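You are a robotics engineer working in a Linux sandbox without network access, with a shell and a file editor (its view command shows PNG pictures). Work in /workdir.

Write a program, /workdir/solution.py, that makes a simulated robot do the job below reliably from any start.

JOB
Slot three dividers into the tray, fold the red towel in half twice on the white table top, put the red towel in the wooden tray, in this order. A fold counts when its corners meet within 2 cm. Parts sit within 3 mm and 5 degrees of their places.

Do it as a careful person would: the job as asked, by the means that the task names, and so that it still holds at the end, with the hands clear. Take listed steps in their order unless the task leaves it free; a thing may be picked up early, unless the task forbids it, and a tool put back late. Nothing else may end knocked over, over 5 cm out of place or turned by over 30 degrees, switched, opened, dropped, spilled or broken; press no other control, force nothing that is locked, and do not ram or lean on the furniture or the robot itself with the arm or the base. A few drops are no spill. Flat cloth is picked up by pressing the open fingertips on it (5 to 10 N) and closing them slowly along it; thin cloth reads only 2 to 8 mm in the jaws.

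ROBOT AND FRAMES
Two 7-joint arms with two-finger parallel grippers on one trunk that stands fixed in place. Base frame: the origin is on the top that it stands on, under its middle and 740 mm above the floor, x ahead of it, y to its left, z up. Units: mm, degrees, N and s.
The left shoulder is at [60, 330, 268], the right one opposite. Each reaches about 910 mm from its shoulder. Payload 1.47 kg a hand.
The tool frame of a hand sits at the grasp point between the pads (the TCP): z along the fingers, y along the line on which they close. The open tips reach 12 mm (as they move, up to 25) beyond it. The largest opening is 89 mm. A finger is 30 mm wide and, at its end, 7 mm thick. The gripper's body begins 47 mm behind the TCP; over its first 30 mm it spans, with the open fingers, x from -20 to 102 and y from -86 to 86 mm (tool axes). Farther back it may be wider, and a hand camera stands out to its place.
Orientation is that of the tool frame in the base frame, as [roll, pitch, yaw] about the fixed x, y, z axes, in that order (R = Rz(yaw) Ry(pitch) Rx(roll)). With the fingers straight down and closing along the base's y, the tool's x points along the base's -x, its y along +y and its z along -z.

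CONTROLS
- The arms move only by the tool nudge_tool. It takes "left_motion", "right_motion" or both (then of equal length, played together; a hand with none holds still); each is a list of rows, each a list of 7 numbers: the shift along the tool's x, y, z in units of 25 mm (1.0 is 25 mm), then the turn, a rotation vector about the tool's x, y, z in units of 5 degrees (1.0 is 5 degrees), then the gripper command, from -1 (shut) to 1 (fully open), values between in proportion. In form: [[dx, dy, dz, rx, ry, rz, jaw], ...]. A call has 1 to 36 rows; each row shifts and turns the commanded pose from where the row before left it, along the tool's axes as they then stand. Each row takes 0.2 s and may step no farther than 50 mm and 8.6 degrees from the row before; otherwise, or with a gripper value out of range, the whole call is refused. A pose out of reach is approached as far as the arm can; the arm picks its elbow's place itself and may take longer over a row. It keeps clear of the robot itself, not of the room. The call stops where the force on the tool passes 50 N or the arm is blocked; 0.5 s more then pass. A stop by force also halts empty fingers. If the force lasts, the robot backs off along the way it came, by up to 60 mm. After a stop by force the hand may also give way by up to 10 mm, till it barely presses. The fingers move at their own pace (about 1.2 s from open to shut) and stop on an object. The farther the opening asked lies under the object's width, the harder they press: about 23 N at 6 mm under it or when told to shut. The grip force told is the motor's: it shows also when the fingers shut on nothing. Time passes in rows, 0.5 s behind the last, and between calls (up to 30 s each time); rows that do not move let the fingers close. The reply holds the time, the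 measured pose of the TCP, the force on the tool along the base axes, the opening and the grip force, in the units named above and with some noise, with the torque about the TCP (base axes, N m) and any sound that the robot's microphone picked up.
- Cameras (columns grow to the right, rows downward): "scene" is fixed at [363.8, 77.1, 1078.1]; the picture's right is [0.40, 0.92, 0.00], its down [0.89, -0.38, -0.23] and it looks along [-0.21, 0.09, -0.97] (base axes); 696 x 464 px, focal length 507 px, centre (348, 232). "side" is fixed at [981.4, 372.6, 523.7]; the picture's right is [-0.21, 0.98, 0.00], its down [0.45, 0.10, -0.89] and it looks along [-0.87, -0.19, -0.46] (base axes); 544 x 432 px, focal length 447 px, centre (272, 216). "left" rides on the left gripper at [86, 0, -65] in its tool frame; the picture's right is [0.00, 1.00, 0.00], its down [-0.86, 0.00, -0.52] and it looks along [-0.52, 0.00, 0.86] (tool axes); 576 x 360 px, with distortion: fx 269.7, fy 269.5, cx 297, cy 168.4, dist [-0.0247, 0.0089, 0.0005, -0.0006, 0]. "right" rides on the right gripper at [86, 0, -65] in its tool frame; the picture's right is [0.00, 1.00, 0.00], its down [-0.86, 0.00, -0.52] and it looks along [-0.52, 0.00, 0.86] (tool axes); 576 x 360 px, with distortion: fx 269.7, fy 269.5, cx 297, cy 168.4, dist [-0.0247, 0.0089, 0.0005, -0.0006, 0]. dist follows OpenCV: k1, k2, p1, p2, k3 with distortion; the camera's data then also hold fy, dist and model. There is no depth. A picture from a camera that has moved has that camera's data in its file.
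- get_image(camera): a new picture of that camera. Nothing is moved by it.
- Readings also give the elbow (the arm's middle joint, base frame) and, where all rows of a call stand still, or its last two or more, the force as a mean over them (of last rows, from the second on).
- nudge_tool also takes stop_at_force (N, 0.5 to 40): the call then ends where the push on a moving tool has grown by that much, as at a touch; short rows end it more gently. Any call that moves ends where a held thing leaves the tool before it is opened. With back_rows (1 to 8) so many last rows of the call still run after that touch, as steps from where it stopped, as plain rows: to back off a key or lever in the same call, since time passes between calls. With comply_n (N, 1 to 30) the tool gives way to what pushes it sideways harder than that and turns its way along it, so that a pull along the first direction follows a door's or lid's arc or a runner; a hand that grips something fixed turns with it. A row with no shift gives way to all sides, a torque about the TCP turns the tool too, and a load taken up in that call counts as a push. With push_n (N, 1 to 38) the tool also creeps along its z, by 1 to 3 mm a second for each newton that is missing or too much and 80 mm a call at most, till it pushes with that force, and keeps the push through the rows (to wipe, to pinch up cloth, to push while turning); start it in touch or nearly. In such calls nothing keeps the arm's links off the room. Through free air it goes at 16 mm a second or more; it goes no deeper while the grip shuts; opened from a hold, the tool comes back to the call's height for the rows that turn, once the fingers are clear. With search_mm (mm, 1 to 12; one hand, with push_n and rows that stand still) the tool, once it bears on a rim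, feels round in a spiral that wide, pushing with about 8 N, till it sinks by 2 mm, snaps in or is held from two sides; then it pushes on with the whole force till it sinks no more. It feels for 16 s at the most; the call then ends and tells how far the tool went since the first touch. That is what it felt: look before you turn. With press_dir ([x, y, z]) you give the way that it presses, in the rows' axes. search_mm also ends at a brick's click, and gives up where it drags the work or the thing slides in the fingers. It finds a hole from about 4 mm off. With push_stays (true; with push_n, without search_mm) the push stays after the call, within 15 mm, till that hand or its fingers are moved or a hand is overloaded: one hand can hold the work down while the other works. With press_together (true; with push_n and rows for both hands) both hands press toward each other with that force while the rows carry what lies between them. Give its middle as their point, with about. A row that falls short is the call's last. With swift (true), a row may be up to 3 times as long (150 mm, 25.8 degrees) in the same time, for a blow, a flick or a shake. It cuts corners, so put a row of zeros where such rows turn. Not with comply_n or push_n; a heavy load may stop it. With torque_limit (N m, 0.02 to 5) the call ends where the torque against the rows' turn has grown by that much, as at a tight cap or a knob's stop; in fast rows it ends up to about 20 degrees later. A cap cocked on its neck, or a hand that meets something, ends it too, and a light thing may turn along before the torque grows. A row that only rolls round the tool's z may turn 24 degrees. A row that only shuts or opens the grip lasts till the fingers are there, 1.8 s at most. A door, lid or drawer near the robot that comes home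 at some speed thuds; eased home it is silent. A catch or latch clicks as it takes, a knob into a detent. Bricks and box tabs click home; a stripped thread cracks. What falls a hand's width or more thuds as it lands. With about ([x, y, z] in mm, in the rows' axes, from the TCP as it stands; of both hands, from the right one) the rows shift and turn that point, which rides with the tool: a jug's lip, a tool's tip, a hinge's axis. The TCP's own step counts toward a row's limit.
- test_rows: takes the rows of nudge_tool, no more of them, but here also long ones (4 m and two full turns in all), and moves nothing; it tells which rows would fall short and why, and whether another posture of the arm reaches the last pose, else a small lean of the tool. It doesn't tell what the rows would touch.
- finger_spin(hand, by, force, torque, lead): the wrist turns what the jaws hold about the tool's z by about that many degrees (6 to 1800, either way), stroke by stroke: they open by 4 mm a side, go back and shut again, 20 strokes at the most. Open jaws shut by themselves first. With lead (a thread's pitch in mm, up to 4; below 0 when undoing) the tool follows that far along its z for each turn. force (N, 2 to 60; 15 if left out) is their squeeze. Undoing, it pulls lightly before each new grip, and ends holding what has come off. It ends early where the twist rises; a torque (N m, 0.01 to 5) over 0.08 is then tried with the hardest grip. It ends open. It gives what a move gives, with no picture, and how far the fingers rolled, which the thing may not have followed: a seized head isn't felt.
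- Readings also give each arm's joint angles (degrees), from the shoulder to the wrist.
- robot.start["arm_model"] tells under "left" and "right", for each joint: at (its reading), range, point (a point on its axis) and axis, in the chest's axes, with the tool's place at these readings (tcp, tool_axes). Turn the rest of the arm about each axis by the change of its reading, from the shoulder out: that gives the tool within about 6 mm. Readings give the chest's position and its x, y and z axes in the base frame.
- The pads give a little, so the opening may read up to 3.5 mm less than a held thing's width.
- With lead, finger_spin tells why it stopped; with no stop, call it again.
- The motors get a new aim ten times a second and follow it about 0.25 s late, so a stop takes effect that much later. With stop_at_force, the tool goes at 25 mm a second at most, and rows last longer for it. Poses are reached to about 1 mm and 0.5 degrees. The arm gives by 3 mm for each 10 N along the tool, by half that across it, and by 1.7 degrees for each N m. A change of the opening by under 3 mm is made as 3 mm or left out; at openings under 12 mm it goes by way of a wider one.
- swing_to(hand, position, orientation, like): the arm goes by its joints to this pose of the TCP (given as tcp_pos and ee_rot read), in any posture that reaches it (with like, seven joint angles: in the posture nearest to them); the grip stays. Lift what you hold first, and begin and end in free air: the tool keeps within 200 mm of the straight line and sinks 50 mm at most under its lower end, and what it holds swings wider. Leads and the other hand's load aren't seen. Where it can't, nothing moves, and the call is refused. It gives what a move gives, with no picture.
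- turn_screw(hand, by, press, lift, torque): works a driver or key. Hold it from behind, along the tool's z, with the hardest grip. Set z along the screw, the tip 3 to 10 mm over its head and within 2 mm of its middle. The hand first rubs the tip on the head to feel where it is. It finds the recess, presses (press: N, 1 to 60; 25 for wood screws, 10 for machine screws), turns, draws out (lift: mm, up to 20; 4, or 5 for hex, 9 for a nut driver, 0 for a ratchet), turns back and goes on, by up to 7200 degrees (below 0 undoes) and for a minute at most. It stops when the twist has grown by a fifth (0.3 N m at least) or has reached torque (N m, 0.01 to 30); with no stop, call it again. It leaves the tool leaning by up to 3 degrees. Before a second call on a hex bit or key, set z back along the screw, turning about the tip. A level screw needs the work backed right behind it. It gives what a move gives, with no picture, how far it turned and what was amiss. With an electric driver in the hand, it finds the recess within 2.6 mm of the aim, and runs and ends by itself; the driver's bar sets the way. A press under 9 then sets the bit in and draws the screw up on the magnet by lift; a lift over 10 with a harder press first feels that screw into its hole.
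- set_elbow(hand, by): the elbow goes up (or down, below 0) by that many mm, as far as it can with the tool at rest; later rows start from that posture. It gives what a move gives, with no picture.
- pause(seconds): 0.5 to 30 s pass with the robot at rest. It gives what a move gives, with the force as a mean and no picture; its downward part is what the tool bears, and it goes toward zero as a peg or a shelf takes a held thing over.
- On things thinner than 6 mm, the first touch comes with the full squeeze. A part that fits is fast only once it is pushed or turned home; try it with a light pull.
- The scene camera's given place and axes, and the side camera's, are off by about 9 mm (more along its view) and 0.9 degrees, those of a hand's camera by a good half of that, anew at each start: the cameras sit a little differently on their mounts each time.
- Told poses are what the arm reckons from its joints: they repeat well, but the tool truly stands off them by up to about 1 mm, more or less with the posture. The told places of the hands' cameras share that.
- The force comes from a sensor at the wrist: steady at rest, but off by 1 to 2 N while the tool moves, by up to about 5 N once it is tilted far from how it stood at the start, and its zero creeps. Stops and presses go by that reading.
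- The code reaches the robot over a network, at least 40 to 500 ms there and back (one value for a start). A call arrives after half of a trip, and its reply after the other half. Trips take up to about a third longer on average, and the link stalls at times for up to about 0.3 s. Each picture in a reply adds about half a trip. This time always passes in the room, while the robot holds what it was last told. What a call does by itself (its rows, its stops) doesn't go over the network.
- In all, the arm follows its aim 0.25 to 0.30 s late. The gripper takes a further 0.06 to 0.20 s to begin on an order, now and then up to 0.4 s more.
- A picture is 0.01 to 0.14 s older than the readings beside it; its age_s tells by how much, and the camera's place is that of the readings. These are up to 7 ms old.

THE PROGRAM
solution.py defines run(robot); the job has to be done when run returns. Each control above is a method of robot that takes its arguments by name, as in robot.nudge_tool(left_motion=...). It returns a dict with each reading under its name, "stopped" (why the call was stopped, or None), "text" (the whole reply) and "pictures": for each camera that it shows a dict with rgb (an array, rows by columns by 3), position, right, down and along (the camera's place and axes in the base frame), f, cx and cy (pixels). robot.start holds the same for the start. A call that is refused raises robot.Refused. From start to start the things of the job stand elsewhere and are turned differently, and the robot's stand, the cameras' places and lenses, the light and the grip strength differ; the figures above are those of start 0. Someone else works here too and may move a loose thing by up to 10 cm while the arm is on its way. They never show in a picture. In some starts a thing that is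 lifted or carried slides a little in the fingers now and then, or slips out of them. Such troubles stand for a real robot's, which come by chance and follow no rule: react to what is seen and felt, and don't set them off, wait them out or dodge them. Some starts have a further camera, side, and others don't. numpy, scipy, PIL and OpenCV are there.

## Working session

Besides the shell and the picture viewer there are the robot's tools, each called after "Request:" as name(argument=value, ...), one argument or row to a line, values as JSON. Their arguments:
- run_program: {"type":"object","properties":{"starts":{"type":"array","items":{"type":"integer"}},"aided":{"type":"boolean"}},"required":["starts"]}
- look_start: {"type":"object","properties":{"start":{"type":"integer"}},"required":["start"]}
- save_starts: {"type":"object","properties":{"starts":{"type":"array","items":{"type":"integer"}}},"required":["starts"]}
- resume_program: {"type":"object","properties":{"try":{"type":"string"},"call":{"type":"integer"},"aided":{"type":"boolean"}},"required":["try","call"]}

Start 0 reads:
t: 0.0
left_tcp_pos: [399.9, 500.7, 328.9]
left_ee_rot: [-180.0, 0.0, 180.0]
left_wrist_force: [0.0, 0.0, 0.0]
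left_wrist_torque: [0.0, 0.0, 0.0]
left_gripper_width: 88.8
left_grasp_force: 0.0
left_joint angles: [-59.9, -22.0, 27.2, 119.5, 10.0, 80.5, 143.9]
left_elbow: [47.0, 260.0, 557.2]
right_tcp_pos: [461.3, 40.8, 342.7]
right_ee_rot: [-180.0, 0.0, 180.0]
right_wrist_force: [0.0, 0.0, 0.0]
right_wrist_torque: [0.0, 0.0, 0.0]
right_gripper_width: 88.8
right_grasp_force: 0.1
right_joint angles: [37.5, 14.2, 6.3, 80.3, -1.6, 85.5, -136.3]
right_elbow: [154.0, -251.1, 538.9]
chest position: [0.1, -0.0, 267.9]
chest axes: [[1.0, 0.0, 0.0], [0.0, 1.0, 0.0], [0.0, 0.0, 1.0]]
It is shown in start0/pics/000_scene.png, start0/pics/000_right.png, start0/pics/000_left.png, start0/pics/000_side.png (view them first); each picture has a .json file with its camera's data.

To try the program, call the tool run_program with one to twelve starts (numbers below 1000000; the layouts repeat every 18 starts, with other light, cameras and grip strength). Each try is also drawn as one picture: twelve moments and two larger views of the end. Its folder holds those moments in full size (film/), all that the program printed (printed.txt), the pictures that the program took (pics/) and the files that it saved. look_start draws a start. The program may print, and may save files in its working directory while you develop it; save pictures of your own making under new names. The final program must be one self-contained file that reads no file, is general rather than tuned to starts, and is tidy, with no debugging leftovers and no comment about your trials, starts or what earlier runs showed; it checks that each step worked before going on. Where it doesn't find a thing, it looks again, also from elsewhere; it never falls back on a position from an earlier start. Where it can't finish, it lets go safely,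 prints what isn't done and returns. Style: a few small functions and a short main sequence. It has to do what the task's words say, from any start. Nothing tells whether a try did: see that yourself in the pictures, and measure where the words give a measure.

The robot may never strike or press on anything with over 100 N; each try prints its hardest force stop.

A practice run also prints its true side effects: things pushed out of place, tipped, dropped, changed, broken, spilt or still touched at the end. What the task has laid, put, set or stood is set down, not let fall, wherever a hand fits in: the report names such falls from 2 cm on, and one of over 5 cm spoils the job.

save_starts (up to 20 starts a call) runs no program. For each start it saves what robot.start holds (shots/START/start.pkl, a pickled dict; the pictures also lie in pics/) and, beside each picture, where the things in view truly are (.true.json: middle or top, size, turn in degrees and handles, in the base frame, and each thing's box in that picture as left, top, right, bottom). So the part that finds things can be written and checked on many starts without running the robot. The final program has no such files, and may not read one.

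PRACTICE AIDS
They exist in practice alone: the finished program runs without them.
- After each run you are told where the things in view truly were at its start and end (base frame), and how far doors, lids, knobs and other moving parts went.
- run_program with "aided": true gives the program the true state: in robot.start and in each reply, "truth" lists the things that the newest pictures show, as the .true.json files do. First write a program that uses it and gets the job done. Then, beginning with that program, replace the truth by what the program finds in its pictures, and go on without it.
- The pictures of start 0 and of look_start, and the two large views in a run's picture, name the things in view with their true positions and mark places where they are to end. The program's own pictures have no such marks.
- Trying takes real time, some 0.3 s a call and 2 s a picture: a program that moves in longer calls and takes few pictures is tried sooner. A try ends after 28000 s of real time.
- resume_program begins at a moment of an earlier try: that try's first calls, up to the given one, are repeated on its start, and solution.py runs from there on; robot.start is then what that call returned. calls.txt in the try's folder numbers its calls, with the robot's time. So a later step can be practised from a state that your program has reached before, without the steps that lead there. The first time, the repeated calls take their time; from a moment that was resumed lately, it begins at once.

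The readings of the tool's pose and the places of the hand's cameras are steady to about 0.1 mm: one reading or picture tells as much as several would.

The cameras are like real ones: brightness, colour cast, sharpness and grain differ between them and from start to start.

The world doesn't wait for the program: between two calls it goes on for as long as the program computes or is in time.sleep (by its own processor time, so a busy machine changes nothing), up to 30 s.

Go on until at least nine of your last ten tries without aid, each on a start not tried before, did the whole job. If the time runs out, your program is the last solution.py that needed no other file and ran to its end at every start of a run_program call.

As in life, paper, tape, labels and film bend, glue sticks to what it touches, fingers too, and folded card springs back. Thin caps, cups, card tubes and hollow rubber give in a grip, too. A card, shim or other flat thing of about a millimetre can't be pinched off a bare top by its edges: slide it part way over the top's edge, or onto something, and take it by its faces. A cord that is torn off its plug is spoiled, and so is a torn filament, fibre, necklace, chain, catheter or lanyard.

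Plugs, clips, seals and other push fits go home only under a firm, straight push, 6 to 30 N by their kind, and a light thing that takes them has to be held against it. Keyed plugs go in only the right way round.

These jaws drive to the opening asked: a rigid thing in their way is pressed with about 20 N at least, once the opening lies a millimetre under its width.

```bash
cd /workdir; ls -laR . | head -50; nproc; free -g; python3 -c "import cv2, scipy, numpy; print(cv2.__version__, scipy.__version__, numpy.__version__)"; python3 --version
```

```text
.:
total 16
drwxr-xr-x  4 agent agent 4096 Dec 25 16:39 .
drwxr-xr-x 22 root  root  4096 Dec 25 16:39 ..
drwxr-xr-x  2 agent agent 4096 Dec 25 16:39 pics
drwxr-xr-x  3 agent agent 4096 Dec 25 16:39 start0

./pics:
total 8
drwxr-xr-x 2 agent agent 4096 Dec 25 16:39 .
drwxr-xr-x 4 agent agent 4096 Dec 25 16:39 ..

./start0:
total 12
drwxr-xr-x 3 agent agent 4096 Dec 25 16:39 .
drwxr-xr-x 4 agent agent 4096 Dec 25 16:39 ..
drwxr-xr-x 2 agent agent 4096 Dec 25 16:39 pics

./start0/pics:
total 1440
drwxr-xr-x 2 agent agent   4096 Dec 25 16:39 .
drwxr-xr-x 3 agent agent   4096 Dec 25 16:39 ..
-rw-r--r-- 1 agent agent    273 Jan  1  1970 000_left.json
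-rw-r--r-- 1 agent agent 272506 Jan  1  1970 000_left.png
-rw-r--r-- 1 agent agent    272 Jan  1  1970 000_right.json
-rw-r--r-- 1 agent agent 296396 Jan  1  1970 000_right.png
-rw-r--r-- 1 agent agent    194 Jan  1  1970 000_scene.json
-rw-r--r-- 1 agent agent 493152 Jan  1  1970 000_scene.png
-rw-r--r-- 1 agent agent    192 Jan  1  1970 000_side.json
-rw-r--r-- 1 agent agent 378632 Jan  1  1970 000_side.png
2
               total        used        free      shared  buff/cache   available
Mem:               3           0           3           0           0           3
Swap:              0           0           0
4.12.0 1.16.1 2.3.5
Python 3.13.15
```

View /workdir/start0/pics/000_scene.png

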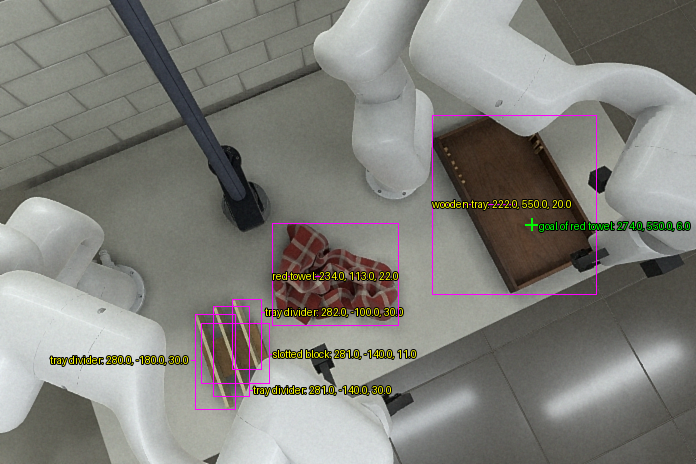

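View /workdir/start0/pics/000_right.png

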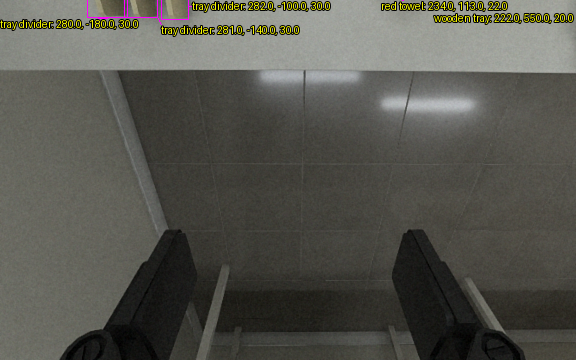

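View /workdir/start0/pics/000_left.png

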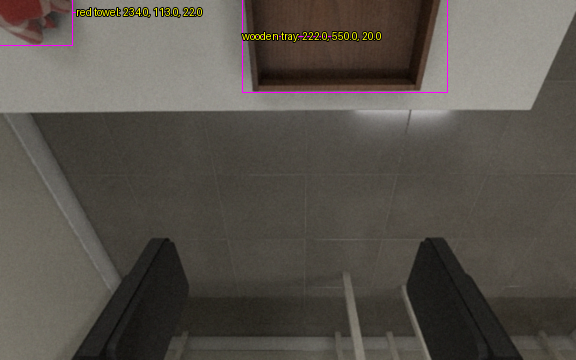

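View /workdir/start0/pics/000_side.png

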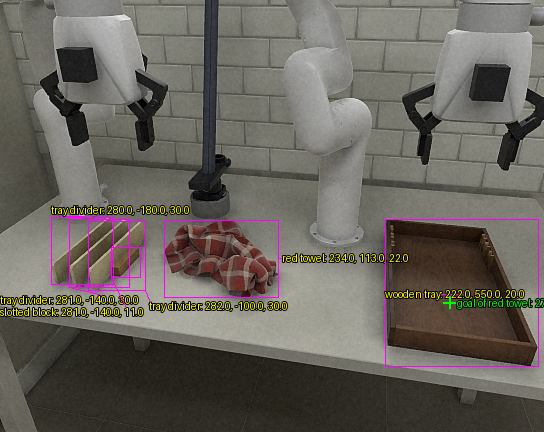

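Request:
save_starts(
  starts=[0,1,2,3,4,5,6,7,8,9,10,11,12,13,14,15,16,17],
)

```text
shots/0: start.pkl, pics/000_scene.true.json, pics/000_right.true.json, pics/000_left.true.json, pics/000_side.true.json
shots/1: start.pkl, pics/000_scene.true.json, pics/000_right.true.json, pics/000_left.true.json, pics/000_side.true.json
shots/2: start.pkl, pics/000_scene.true.json, pics/000_right.true.json, pics/000_left.true.json, pics/000_side.true.json
shots/3: start.pkl, pics/000_scene.true.json, pics/000_right.true.json, pics/000_left.true.json, pics/000_side.true.json
shots/4: start.pkl, pics/000_scene.true.json, pics/000_right.true.json, pics/000_left.true.json, pics/000_side.true.json
shots/5: start.pkl, pics/000_scene.true.json, pics/000_right.true.json, pics/000_left.true.json, pics/000_side.true.json
shots/6: start.pkl, pics/000_scene.true.json, pics/000_right.true.json, pics/000_left.true.json, pics/000_side.true.json
shots/7: start.pkl, pics/000_scene.true.json, pics/000_right.true.json, pics/000_left.true.json, pics/000_side.true.json
shots/8: start.pkl, pics/000_scene.true.json, pics/000_right.true.json, pics/000_left.true.json, pics/000_side.true.json
shots/9: start.pkl, pics/000_scene.true.json, pics/000_right.true.json, pics/000_left.true.json, pics/000_side.true.json
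shots/10: start.pkl, pics/000_scene.true.json, pics/000_right.true.json, pics/000_left.true.json, pics/000_side.true.json
shots/11: start.pkl, pics/000_scene.true.json, pics/000_right.true.json, pics/000_left.true.json, pics/000_side.true.json
shots/12: start.pkl, pics/000_scene.true.json, pics/000_right.true.json, pics/000_left.true.json, pics/000_side.true.json
shots/13: start.pkl, pics/000_scene.true.json, pics/000_right.true.json, pics/000_left.true.json, pics/000_side.true.json
shots/14: start.pkl, pics/000_scene.true.json, pics/000_right.true.json, pics/000_left.true.json, pics/000_side.true.json
shots/15: start.pkl, pics/000_scene.true.json, pics/000_right.true.json, pics/000_left.true.json, pics/000_side.true.json
shots/16: start.pkl, pics/000_scene.true.json, pics/000_right.true.json, pics/000_left.true.json, pics/000_side.true.json
shots/17: start.pkl, pics/000_scene.true.json, pics/000_right.true.json, pics/000_left.true.json, pics/000_side.true.json
```

```bash
cd /workdir; cat start0/pics/*.json; ls -R shots | head -40
```

```text
{"position": [313.7, 501.0, 393.0], "right": [0.0017, 1.0, -0.0014], "down": [0.8556, -0.0007, 0.5176], "along": [0.5176, -0.0021, -0.8555], "f": 269.7, "cx": 297.0, "cy": 168.4, "fy": 269.5, "dist": [-0.0247, 0.0089, 0.0005, -0.0006, 0], "model": "radial", "age_s": 0.016}{"position": [375.8, 40.4, 407.0], "right": [0.0013, 1.0, -0.0006], "down": [0.8553, -0.0009, 0.5181], "along": [0.5181, -0.0011, -0.8553], "f": 269.7, "cx": 297.0, "cy": 168.4, "fy": 269.5, "dist": [-0.0247, 0.0089, 0.0005, -0.0006, 0], "model": "radial", "age_s": 0.043}{"position": [363.8, 77.1, 1078.1], "right": [0.3952, 0.9186, 0.0], "down": [0.8941, -0.3846, -0.2294], "along": [-0.2107, 0.0906, -0.9733], "f": 506.7, "cx": 348.0, "cy": 232.0, "age_s": 0.068}{"position":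 [981.4, 372.6, 523.7], "right": [-0.2133, 0.977, 0.0], "down": [0.4503, 0.0983, -0.8874], "along": [-0.867, -0.1893, -0.4609], "f": 446.9, "cx": 272.0, "cy": 216.0, "age_s": 0.08}shots:
0
1
10
11
12
13
14
15
16
17
2
3
4
5
6
7
8
9

shots/0:
pics
start.pkl

shots/0/pics:
000_left.json
000_left.png
000_left.true.json
000_right.json
000_right.png
000_right.true.json
000_scene.json
000_scene.png
000_scene.true.json
000_side.json
000_side.png
000_side.true.json

shots/1:
pics
```

```bash
cd /workdir; cat shots/0/pics/000_scene.true.json; echo; python3 -c "
import pickle,numpy as np
d=pickle.load(open('shots/0/start.pkl','rb'))
for k,v in d.items():
    if k=='pictures':
        for c,p in v.items(): print(c,{a:(b if a!='rgb' else b.shape) for a,b in p.items()})
    else: print(k,repr(v))
"
```

```text
{"time_s": 0.0, "things": [{"name": "tray divider", "centre": [280.0, -180.0, 30.0], "size": [198.0, 6.0, 48.0], "yaw": 178.0, "tilt": 0, "foot_top_z": [6.0, 54.0], "box": [195, 314, 235, 409]}, {"name": "tray divider", "centre": [281.0, -140.0, 30.0], "size": [198.0, 6.0, 48.0], "yaw": 178.0, "tilt": 0, "foot_top_z": [6.0, 54.0], "box": [213, 306, 249, 396]}, {"name": "tray divider", "centre": [282.0, -100.0, 30.0], "size": [198.0, 6.0, 48.0], "yaw": 178.0, "tilt": 0, "foot_top_z": [6.0, 54.0], "box": [232, 299, 261, 369]}, {"name": "red towel", "centre": [234.0, 113.0, 22.0], "corners": [[70.0, 68.0, 1.0], [234.0, -25.0, 17.0], [349.0, 187.0, 27.0], [249.0, 229.0, 1.0]], "top_z": 71.0, "own_corners": [[336.0, 174.0, 1.0], [249.0, 229.0, 1.0], [83.0, 60.0, 1.0], [291.0, 15.0, 1.0]], "lies_open": 0.28, "box": [272, 223, 398, 325]}, {"name": "white table top", "top": [100.0, 200.0, 0.0], "size": [1280.0, 680.0], "yaw": 90.0}, {"name": "wooden tray", "top": [274.0, 550.0, 6.0],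 "size": [200.0, 255.0], "yaw": 90.0}, {"name": "wooden tray", "centre": [222.0, 550.0, 20.0], "size": [216.0, 376.0, 40.0], "yaw": 90.0, "tilt": 0, "foot_top_z": [0.0, 40.0], "box": [432, 115, 596, 294]}, {"name": "slotted block", "centre": [281.0, -140.0, 11.0], "size": [80.0, 120.0, 22.0], "yaw": 178.0, "tilt": 0, "foot_top_z": [0.0, 22.0], "box": [201, 323, 269, 383]}]}
stopped None
text 't: 0.0\nleft_tcp_pos: [399.9, 500.7, 328.9]\nleft_ee_rot: [-180.0, 0.0, 180.0]\nleft_wrist_force: [0.0, 0.0, 0.0]\nleft_wrist_torque: [0.0, 0.0, 0.0]\nleft_gripper_width: 88.8\nleft_grasp_force: 0.0\nleft_joint angles: [-59.9, -22.0, 27.2, 119.5, 10.0, 80.5, 143.9]\nleft_elbow: [47.0, 260.0, 557.2]\nright_tcp_pos: [461.3, 40.8, 342.7]\nright_ee_rot: [-180.0, 0.0, 180.0]\nright_wrist_force: [0.0, 0.0, 0.0]\nright_wrist_torque: [0.0, 0.0, 0.0]\nright_gripper_width: 88.8\nright_grasp_force: 0.1\nright_joint angles: [37.5, 14.2, 6.3, 80.3, -1.6, 85.5, -136.3]\nright_elbow: [154.0, -251.1, 538.9]\nchest position: [0.1, -0.0, 267.9]\nchest axes: [[1.0, 0.0, 0.0], [0.0, 1.0, 0.0], [0.0, 0.0, 1.0]]'
t 0.0
left_tcp_pos [399.9, 500.7, 328.9]
left_ee_rot [-180.0, 0.0, 180.0]
left_wrist_force [0.0, 0.0, 0.0]
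left_wrist_torque [0.0, 0.0, 0.0]
left_gripper_width 88.8
left_grasp_force 0.0
left_joint angles [-59.9, -22.0, 27.2, 119.5, 10.0, 80.5, 143.9]
left_elbow [47.0, 260.0, 557.2]
right_tcp_pos [461.3, 40.8, 342.7]
right_ee_rot [-180.0, 0.0, 180.0]
right_wrist_force [0.0, 0.0, 0.0]
right_wrist_torque [0.0, 0.0, 0.0]
right_gripper_width 88.8
right_grasp_force 0.1
right_joint angles [37.5, 14.2, 6.3, 80.3, -1.6, 85.5, -136.3]
right_elbow [154.0, -251.1, 538.9]
chest position [0.1, -0.0, 267.9]
chest axes [[1.0, 0.0, 0.0], [0.0, 1.0, 0.0], [0.0, 0.0, 1.0]]
scene {'position': array([ 363.8,   77.1, 1078.1]), 'right': array([0.3952, 0.9186, 0.    ]), 'down': array([ 0.8941, -0.3846, -0.2294]), 'along': array([-0.2107,  0.0906, -0.9733]), 'f': 506.7, 'cx': 348.0, 'cy': 232.0, 'age_s': 0.068, 'rgb': (464, 696, 3)}
right {'position': array([375.8,  40.4, 407. ]), 'right': array([ 1.3e-03,  1.0e+00, -6.0e-04]), 'down': array([ 0.8553, -0.0009,  0.5181]), 'along': array([ 0.5181, -0.0011, -0.8553]), 'f': 269.7, 'cx': 297.0, 'cy': 168.4, 'fy': 269.5, 'dist': array([-0.0247,  0.0089,  0.0005, -0.0006,  0.    ]), 'model': 'radial', 'age_s': 0.043, 'rgb': (360, 576, 3)}
left {'position': array([313.7, 501. , 393. ]), 'right': array([ 0.0017,  1.    , -0.0014]), 'down': array([ 8.556e-01, -7.000e-04,  5.176e-01]), 'along': array([ 0.5176, -0.0021, -0.8555]), 'f': 269.7, 'cx': 297.0, 'cy': 168.4, 'fy': 269.5, 'dist': array([-0.0247,  0.0089,  0.0005, -0.0006,  0.    ]), 'model': 'radial', 'age_s': 0.016, 'rgb': (360, 576, 3)}
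side {'position': array([981.4, 372.6, 523.7]), 'right': array([-0.2133,  0.977 ,  0.    ]), 'down': array([ 0.4503,  0.0983, -0.8874]), 'along': array([-0.867 , -0.1893, -0.4609]), 'f': 446.9, 'cx': 272.0, 'cy': 216.0, 'age_s': 0.08, 'rgb': (432, 544, 3)}
arm_model {'left': {'at': [-59.92, -22.01, 27.21, 119.46, 10.04, 80.48, 143.88], 'range': [[-175.0, 175.0], [-116.0, 118.0], [-175.0, 175.0], [-3.0, 181.0], [-175.0, 175.0], [-95.0, 178.0], [-175.0, 175.0]], 'point': [[60.0, 330.0, 0.0], [60.0, 330.0, 0.0], [5.0, 235.0, 271.7], [47.4, 260.4, 289.2], [338.5, 456.1, 307.7], [338.5, 456.1, 307.7], [399.9, 500.8, 210.7]], 'axis': [[0.0, 0.0, -1.0], [-0.8654, 0.5012, 0.0], [0.1878, 0.3243, -0.9271], [-0.5571, 0.8126, 0.1713], [-0.7967, -0.5812, 0.1658], [-0.5895, 0.8078, -0.0007], [-0.0001, 0.0007, 1.0]], 'slides': [False, False, False, False, False, False, False], 'tcp': [399.9, 500.7, 60.9], 'tool_axes': [[-1.0, 0.0, -0.0001], [0.0, 1.0, -0.0007], [0.0001, -0.0007, -1.0]]}, 'right': {'at': [37.54, 14.24, 6.29, 80.35, -1.57, 85.46, -136.25], 'range': [[-175.0, 175.0], [-116.0, 118.0], [-175.0, 175.0], [-3.0, 181.0], [-175.0, 175.0], [-95.0, 178.0], [-175.0, 175.0]], 'point': [[60.0, -330.0, 0.0], [60.0, -330.0, 0.0], [117.1, -286.1, 284.0], [153.7, -250.7, 271.2], [406.2, -11.8, 321.5], [406.2, -11.8, 321.5], [461.1, 40.8, 224.6]], 'axis': [[0.0, 0.0, 1.0], [-0.6093, 0.7929, 0.0], [0.195, 0.1499, 0.9693], [-0.6899, 0.7234, 0.027], [0.72, 0.6896, -0.0785], [-0.6917, 0.7222, -0.0004], [0.0008, 0.0002, -1.0]], 'slides': [False, False, False, False, False, False, False], 'tcp': [461.2, 40.8, 74.8], 'tool_axes': [[-1.0, -0.0003, -0.0008], [-0.0003, 1.0, 0.0002], [0.0008, 0.0002, -1.0]]}}
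```

```bash
cd /workdir; mkdir -p view; python3 -c "
import pickle,numpy as np,cv2
for g in range(3):
  ims=[]
  for s in range(6*g,6*g+6):
    d=pickle.load(open(f'shots/{s}/start.pkl','rb'))
    im=d['pictures']['scene']['rgb'][:,:,::-1].copy()
    im=cv2.resize(im,(696,464))
    cv2.putText(im,str(s),(10,30),0,1,(0,255,255),2)
    ims.append(im)
  cv2.imwrite(f'view/scenes{g}.png',np.vstack([np.hstack(ims[i:i+2]) for i in (0,2,4)]))
"
```

```text
(no output)
```

View /workdir/view/scenes0.png

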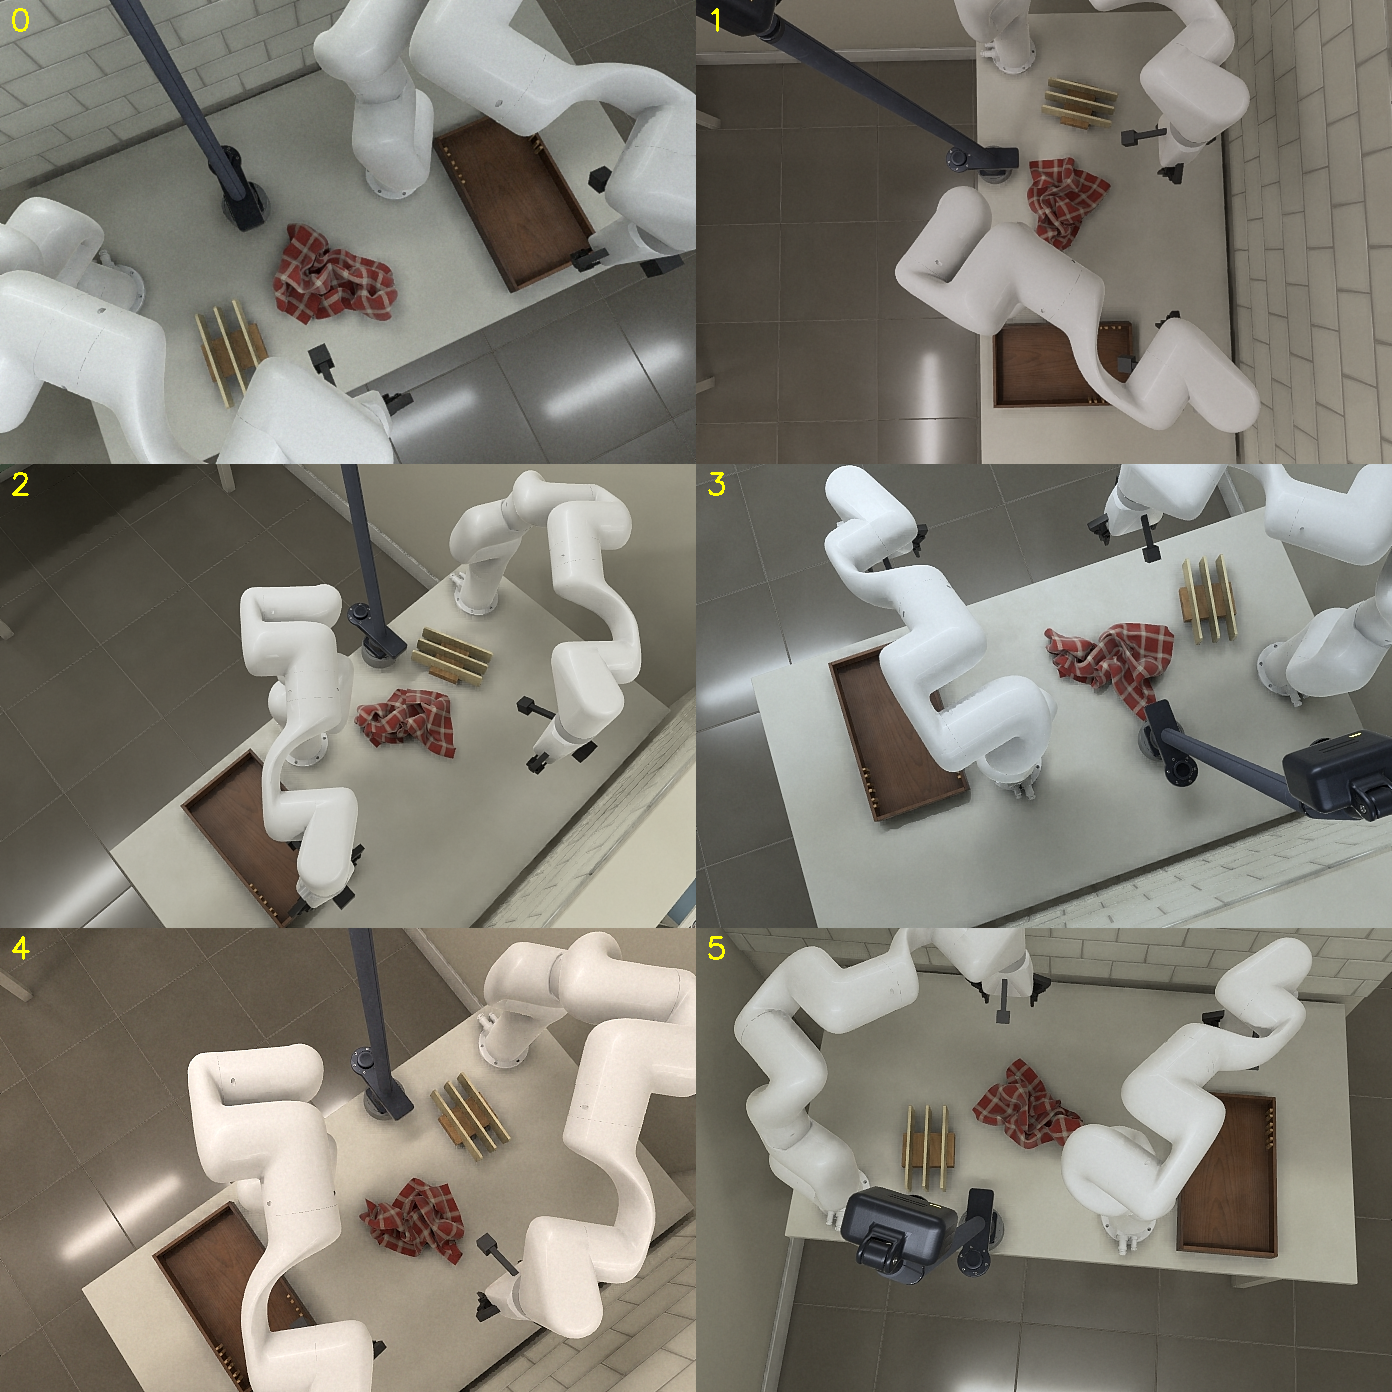

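View /workdir/view/scenes1.png

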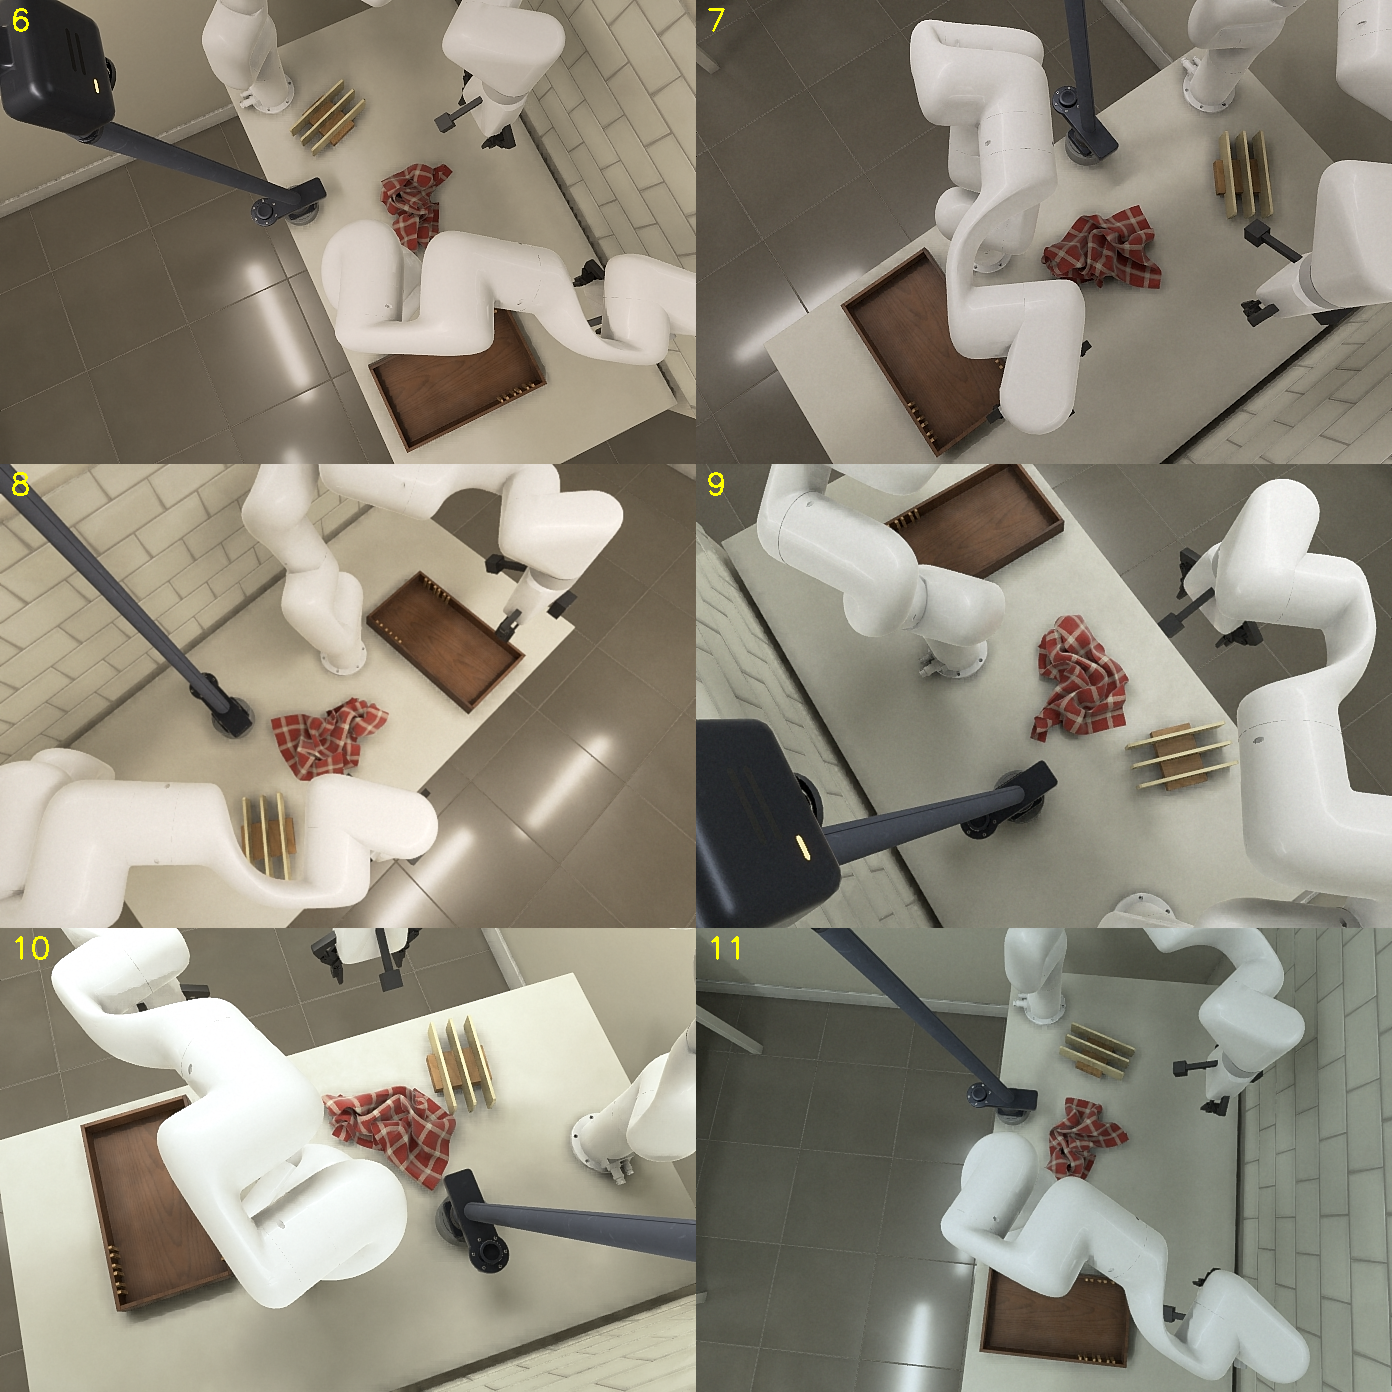

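View /workdir/view/scenes2.png

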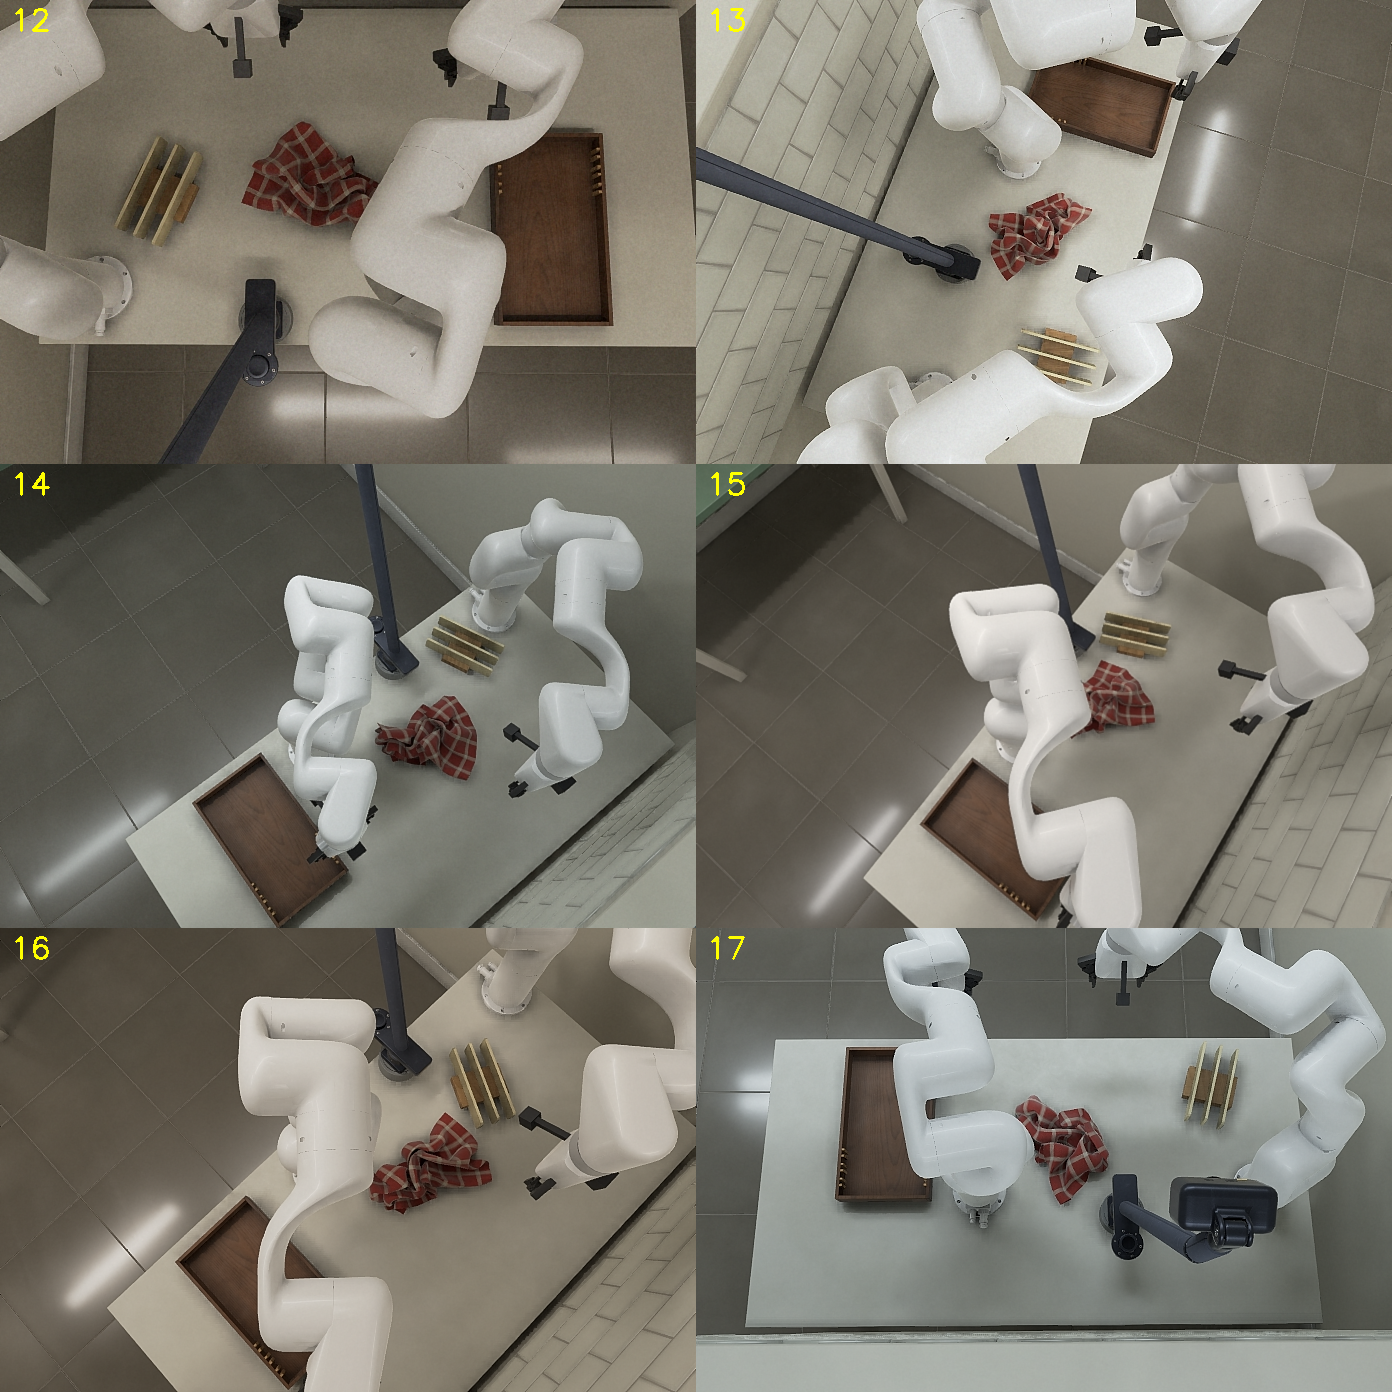

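```bash
cd /workdir; python3 -c "
import pickle,json,numpy as np
for s in range(18):
    d=pickle.load(open(f'shots/{s}/start.pkl','rb'))
    T={}
    th=json.load(open(f'shots/{s}/pics/000_scene.true.json'))['things']
    print('==',s,d['left_tcp_pos'],d['right_tcp_pos'],d['pictures']['scene']['position'],d['arm_model']['left']['point'][0],d['chest position'],list(d['pictures']))
    for t in th:
        if t['name']=='red towel': print('  ',t['name'],t['centre'],t['top_z'],t['lies_open'],t['own_corners'])
        elif t['name']=='tray divider' and t is not th[0]: continue
        else: print('  ',t['name'],t.get('centre',t.get('top')),t['size'],t['yaw'])
"
```

```text
== 0 [399.9, 500.7, 328.9] [461.3, 40.8, 342.7] [ 363.8   77.1 1078.1] [60.0, 330.0, 0.0] [0.1, -0.0, 267.9] ['scene', 'right', 'left', 'side']
   tray divider [280.0, -180.0, 30.0] [198.0, 6.0, 48.0] 178.0
   red towel [234.0, 113.0, 22.0] 71.0 0.28 [[336.0, 174.0, 1.0], [249.0, 229.0, 1.0], [83.0, 60.0, 1.0], [291.0, 15.0, 1.0]]
   white table top [100.0, 200.0, 0.0] [1280.0, 680.0] 90.0
   wooden tray [274.0, 550.0, 6.0] [200.0, 255.0] 90.0
   wooden tray [222.0, 550.0, 20.0] [216.0, 376.0, 40.0] 90.0
   slotted block [281.0, -140.0, 11.0] [80.0, 120.0, 22.0] 178.0
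== 1 [390.4, -38.9, 310.1] [362.8, -443.1, 348.7] [ 137.2 -248.1 1136.7] [60.0, 330.0, 0.0] [0.1, 0.1, 268.0] ['scene', 'right', 'left', 'side']
   tray divider [252.0, 208.0, 30.0] [198.0, 6.0, 48.0] -15.0
   red towel [175.0, -136.0, 20.0] 61.0 0.31 [[95.0, -208.0, 1.0], [210.0, -229.0, 1.0], [315.0, -55.0, 1.0], [97.0, 13.0, 1.0]]
   white table top [300.0, -200.0, 0.0] [1280.0, 680.0] -90.0
   wooden tray [126.0, -550.0, 6.0] [200.0, 255.0] -90.0
   slotted block [242.0, 169.0, 11.0] [80.0, 120.0, 22.0] -15.0
   wooden tray [178.0, -550.0, 20.0] [216.0, 376.0, 40.0] -90.0
== 2 [504.9, -22.1, 285.5] [392.1, -531.0, 292.4] [ 504.5 -585.9 1428.1] [60.0, 330.0, 0.0] [-0.1, 0.1, 267.9] ['scene', 'right', 'left', 'side']
   tray divider [136.0, 160.0, 30.0] [198.0, 6.0, 48.0] 22.0
   red towel [188.0, -98.0, 20.0] 69.0 0.25 [[94.0, -147.0, 5.0], [196.0, -199.0, 1.0], [335.0, -49.0, 1.0], [130.0, -23.0, 3.0]]
   white table top [300.0, -200.0, 0.0] [1280.0, 680.0] -90.0
   wooden tray [126.0, -550.0, 6.0] [200.0, 255.0] -90.0
   wooden tray [178.0, -550.0, 20.0] [216.0, 376.0, 40.0] -90.0
== 3 [496.7, 419.7, 273.3] [390.4, -31.8, 292.2] [ -59.2  284.4 1462.5] [60.0, 330.0, 0.0] [0.1, 0.1, 268.0] ['scene', 'right', 'left', 'side']
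   tray divider [258.0, -259.0, 30.0] [198.0, 6.0, 48.0] 168.0
   red towel [214.0, 59.0, 20.0] 72.0 0.3 [[311.0, 133.0, 1.0], [210.0, 167.0, 1.0], [68.0, -6.0, 1.0], [228.0, -105.0, 1.0]]
   white table top [100.0, 200.0, 0.0] [1280.0, 680.0] 90.0
   wooden tray [274.0, 550.0, 6.0] [200.0, 255.0] 90.0
   slotted block [267.0, -220.0, 11.0] [80.0, 120.0, 22.0] 168.0
   wooden tray [222.0, 550.0, 20.0] [216.0, 376.0, 40.0] 90.0
== 4 [455.8, -78.4, 244.0] [378.3, -395.4, 321.6] [ 209.4 -255.  1152.8] [60.0, 330.0, 0.0] [0.1, 0.1, 267.9] ['scene', 'right', 'left', 'side']
   tray divider [161.0, 178.0, 30.0] [198.0, 6.0, 48.0] -3.0
   red towel [282.0, -118.0, 19.0] 67.0 0.23 [[170.0, -180.0, 14.0], [279.0, -217.0, 1.0], [411.0, -76.0, 1.0], [257.0, 4.0, 1.0]]
   white table top [300.0, -200.0, 0.0] [1280.0, 680.0] -90.0
   wooden tray [126.0, -550.0, 6.0] [200.0, 255.0] -90.0
   wooden tray [178.0, -550.0, 20.0] [216.0, 376.0, 40.0] -90.0
   slotted block [159.0, 138.0, 11.0] [80.0, 120.0, 22.0] -3.0
== 5 [461.9, -29.8, 243.0] [377.6, -492.0, 302.9] [-214.4 -160.9 1442.5] [60.0, 330.0, 0.0] [0.1, 0.1, 268.1] ['scene', 'right', 'left', 'side']
   tray divider [172.0, 185.0, 30.0] [198.0, 6.0, 48.0] 5.0
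   red towel [281.0, -111.0, 21.0] 62.0 0.25 [[197.0, -195.0, 1.0], [283.0, -211.0, 1.0], [407.0, -25.0, 1.0], [284.0, 44.0, 1.0]]
   white table top [300.0, -200.0, 0.0] [1280.0, 680.0] -90.0
   wooden tray [125.0, -550.0, 6.0] [200.0, 255.0] -90.0
   wooden tray [178.0, -550.0, 20.0] [216.0, 376.0, 40.0] -90.0
   slotted block [175.0, 145.0, 11.0] [80.0, 120.0, 22.0] 5.0
== 6 [384.9, -72.6, 345.1] [426.7, -478.1, 309.1] [  10.4 -279.5 1147. ] [60.0, 330.0, 0.0] [0.1, -0.0, 267.9] ['scene', 'right', 'left', 'side']
   tray divider [153.0, 223.0, 30.0] [198.0, 6.0, 48.0] 21.0
   red towel [271.0, -126.0, 20.0] 66.0 0.22 [[185.0, -196.0, 1.0], [287.0, -238.0, 3.0], [398.0, -54.0, 1.0], [226.0, -36.0, 1.0]]
   white table top [300.0, -200.0, 0.0] [1280.0, 680.0] -90.0
   wooden tray [126.0, -550.0, 6.0] [200.0, 255.0] -90.0
   wooden tray [178.0, -550.0, 20.0] [216.0, 376.0, 40.0] -90.0
== 7 [462.3, -21.3, 346.6] [353.0, -387.7, 332.7] [ 326.1 -362.4 1115.6] [60.0, 330.0, 0.0] [-0.1, 0.1, 268.0] ['scene', 'right', 'left', 'side']
   tray divider [302.0, 274.0, 30.0] [198.0, 6.0, 48.0] -35.0
   red towel [226.0, -143.0, 21.0] 68.0 0.26 [[142.0, -225.0, 3.0], [247.0, -241.0, 1.0], [345.0, -54.0, 1.0], [189.0, 11.0, 1.0]]
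   white table top [300.0, -200.0, 0.0] [1280.0, 680.0] -90.0
   wooden tray [126.0, -550.0, 6.0] [200.0, 255.0] -90.0
   wooden tray [178.0, -550.0, 20.0] [216.0, 376.0, 40.0] -90.0
== 8 [359.5, 530.3, 314.6] [457.6, 68.6, 274.5] [ 447.2   15.  1034.5] [60.0, 330.0, 0.0] [-0.1, -0.1, 268.1] ['scene', 'right', 'left', 'side']
   tray divider [262.0, -159.0, 30.0] [198.0, 6.0, 48.0] 145.0
   red towel [210.0, 162.0, 20.0] 69.0 0.28 [[270.0, 258.0, 1.0], [165.0, 260.0, 3.0], [83.0, 53.0, 1.0], [297.0, 104.0, 1.0]]
   white table top [100.0, 200.0, 0.0] [1280.0, 680.0] 90.0
   wooden tray [274.0, 550.0, 6.0] [200.0, 255.0] 90.0
   wooden tray [222.0, 550.0, 20.0] [216.0, 376.0, 40.0] 90.0
   slotted block [284.0, -126.0, 11.0] [80.0, 120.0, 22.0] 145.0
== 9 [364.5, 485.0, 307.6] [388.8, 47.2, 313.6] [   1.7  -84.2 1059.8] [60.0, 330.0, 0.0] [0.2, -0.0, 268.1] ['scene', 'right', 'left', 'side']
   tray divider [294.0, -148.0, 30.0] [198.0, 6.0, 48.0] 160.0
   red towel [235.0, 147.0, 19.0] 65.0 0.27 [[316.0, 213.0, 1.0], [206.0, 245.0, 1.0], [103.0, 62.0, 1.0], [262.0, 0.0, 1.0]]
   white table top [100.0, 200.0, 0.0] [1280.0, 680.0] 90.0
   wooden tray [274.0, 550.0, 6.0] [200.0, 255.0] 90.0
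   wooden tray [222.0, 550.0, 20.0] [216.0, 376.0, 40.0] 90.0
   slotted block [308.0, -110.0, 11.0] [80.0, 120.0, 22.0] 160.0
== 10 [382.1, 401.9, 312.8] [384.7, 73.3, 333.0] [-124.6  272.3 1073.1] [60.0, 330.0, 0.0] [-0.1, 0.1, 268.1] ['scene', 'right', 'left', 'side']
   tray divider [296.0, -152.0, 30.0] [198.0, 6.0, 48.0] 173.0
   red towel [234.0, 74.0, 20.0] 66.0 0.26 [[328.0, 141.0, 1.0], [240.0, 188.0, 23.0], [83.0, 20.0, 1.0], [293.0, -11.0, 3.0]]
   white table top [100.0, 200.0, 0.0] [1280.0, 680.0] 90.0
   wooden tray [274.0, 550.0, 6.0] [200.0, 255.0] 90.0
   wooden tray [222.0, 550.0, 20.0] [216.0, 376.0, 40.0] 90.0
   slotted block [301.0, -112.0, 11.0] [80.0, 120.0, 22.0] 173.0
== 11 [462.2, 14.6, 266.9] [450.9, -454.7, 290.9] [ 142.5 -322.6 1123.9] [60.0, 330.0, 0.0] [0.0, -0.0, 267.9] ['scene', 'right', 'left', 'side']
   tray divider [240.0, 224.0, 30.0] [198.0, 6.0, 48.0] -19.0
   red towel [187.0, -97.0, 21.0] 71.0 0.26 [[101.0, -170.0, 5.0], [229.0, -180.0, 1.0], [333.0, -39.0, 1.0], [150.0, 49.0, 1.0]]
   white table top [300.0, -200.0, 0.0] [1280.0, 680.0] -90.0
   wooden tray [126.0, -550.0, 6.0] [200.0, 255.0] -90.0
   slotted block [226.0, 186.0, 11.0] [80.0, 120.0, 22.0] -19.0
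   wooden tray [178.0, -550.0, 20.0] [216.0, 376.0, 40.0] -90.0
== 12 [463.5, -3.7, 249.9] [378.0, -364.2, 292.1] [  20.6 -162.4 1129.9] [60.0, 330.0, 0.0] [-0.0, 0.0, 268.0] ['scene', 'right', 'left', 'side']
   tray divider [264.0, 251.0, 30.0] [198.0, 6.0, 48.0] -23.0
   red towel [256.0, -124.0, 19.0] 66.0 0.3 [[168.0, -205.0, 1.0], [268.0, -232.0, 1.0], [390.0, -51.0, 1.0], [231.0, 59.0, 1.0]]
   white table top [300.0, -200.0, 0.0] [1280.0, 680.0] -90.0
   wooden tray [126.0, -550.0, 6.0] [200.0, 255.0] -90.0
   slotted block [248.0, 214.0, 11.0] [80.0, 120.0, 22.0] -23.0
   wooden tray [178.0, -550.0, 20.0] [216.0, 376.0, 40.0] -90.0
== 13 [379.9, 508.4, 303.3] [389.3, 42.2, 302.4] [ 241.8  -24.6 1089.1] [60.0, 330.0, 0.0] [0.1, 0.0, 267.7] ['scene', 'right', 'left', 'side']
   tray divider [318.0, -179.0, 30.0] [198.0, 6.0, 48.0] -177.0
   red towel [181.0, 156.0, 20.0] 71.0 0.26 [[283.0, 217.0, 1.0], [199.0, 269.0, 1.0], [53.0, 121.0, 1.0], [138.0, 0.0, 1.0]]
   white table top [100.0, 200.0, 0.0] [1280.0, 680.0] 90.0
   wooden tray [274.0, 550.0, 6.0] [200.0, 255.0] 90.0
   wooden tray [222.0, 550.0, 20.0] [216.0, 376.0, 40.0] 90.0
   slotted block [315.0, -139.0, 11.0] [80.0, 120.0, 22.0] -177.0
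== 14 [462.0, -24.7, 302.0] [314.1, -412.4, 266.0] [ 415.3 -453.4 1496.2] [60.0, 330.0, 0.0] [0.0, 0.1, 268.1] ['scene', 'right', 'left', 'side']
   tray divider [76.0, 220.0, 30.0] [198.0, 6.0, 48.0] 23.0
   red towel [225.0, -77.0, 20.0] 67.0 0.29 [[122.0, -147.0, 1.0], [220.0, -180.0, 4.0], [356.0, -34.0, 1.0], [181.0, 56.0, 1.0]]
   white table top [300.0, -200.0, 0.0] [1280.0, 680.0] -90.0
   wooden tray [126.0, -550.0, 6.0] [200.0, 255.0] -90.0
   wooden tray [178.0, -550.0, 20.0] [216.0, 376.0, 40.0] -90.0
== 15 [461.9, -28.4, 316.3] [363.4, -493.5, 351.1] [ 259.5 -461.6 1125.9] [60.0, 330.0, 0.0] [0.0, 0.2, 267.9] ['scene', 'right', 'left', 'side']
   tray divider [133.0, 173.0, 30.0] [198.0, 6.0, 48.0] 22.0
   red towel [183.0, -121.0, 21.0] 78.0 0.31 [[96.0, -210.0, 1.0], [177.0, -236.0, 2.0], [313.0, -33.0, 1.0], [109.0, 19.0, 1.0]]
   white table top [300.0, -200.0, 0.0] [1280.0, 680.0] -90.0
   wooden tray [126.0, -550.0, 6.0] [200.0, 255.0] -90.0
   wooden tray [178.0, -550.0, 20.0] [216.0, 376.0, 40.0] -90.0
== 16 [388.2, -51.4, 309.3] [339.7, -506.3, 351.7] [ 237.  -396.6 1129.5] [60.0, 330.0, 0.0] [0.1, 0.0, 268.1] ['scene', 'right', 'left', 'side']
   tray divider [202.0, 131.0, 30.0] [198.0, 6.0, 48.0] -27.0
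   red towel [237.0, -160.0, 19.0] 58.0 0.27 [[176.0, -231.0, 1.0], [275.0, -259.0, 1.0], [335.0, -42.0, 1.0], [170.0, -8.0, 1.0]]
   white table top [300.0, -250.0, 0.0] [1280.0, 680.0] -90.0
   wooden tray [125.0, -600.0, 6.0] [200.0, 255.0] -90.0
   wooden tray [178.0, -600.0, 20.0] [216.0, 376.0, 40.0] -90.0
   slotted block [184.0, 96.0, 11.0] [80.0, 120.0, 22.0] -27.0
== 17 [432.7, 386.8, 261.6] [462.0, 23.7, 264.5] [-252.2  182.4 1463.6] [60.0, 330.0, 0.0] [-0.0, 0.1, 268.0] ['scene', 'right', 'left', 'side']
   tray divider [301.0, -268.0, 30.0] [198.0, 6.0, 48.0] 165.0
   red towel [182.0, 146.0, 20.0] 67.0 0.26 [[288.0, 191.0, 1.0], [175.0, 245.0, 1.0], [37.0, 114.0, 1.0], [213.0, 84.0, 42.0]]
   white table top [100.0, 200.0, 0.0] [1280.0, 680.0] 90.0
   wooden tray [274.0, 550.0, 6.0] [200.0, 255.0] 90.0
   wooden tray [222.0, 550.0, 20.0] [216.0, 376.0, 40.0] 90.0
   slotted block [312.0, -229.0, 11.0] [80.0, 120.0, 22.0] 165.0
```

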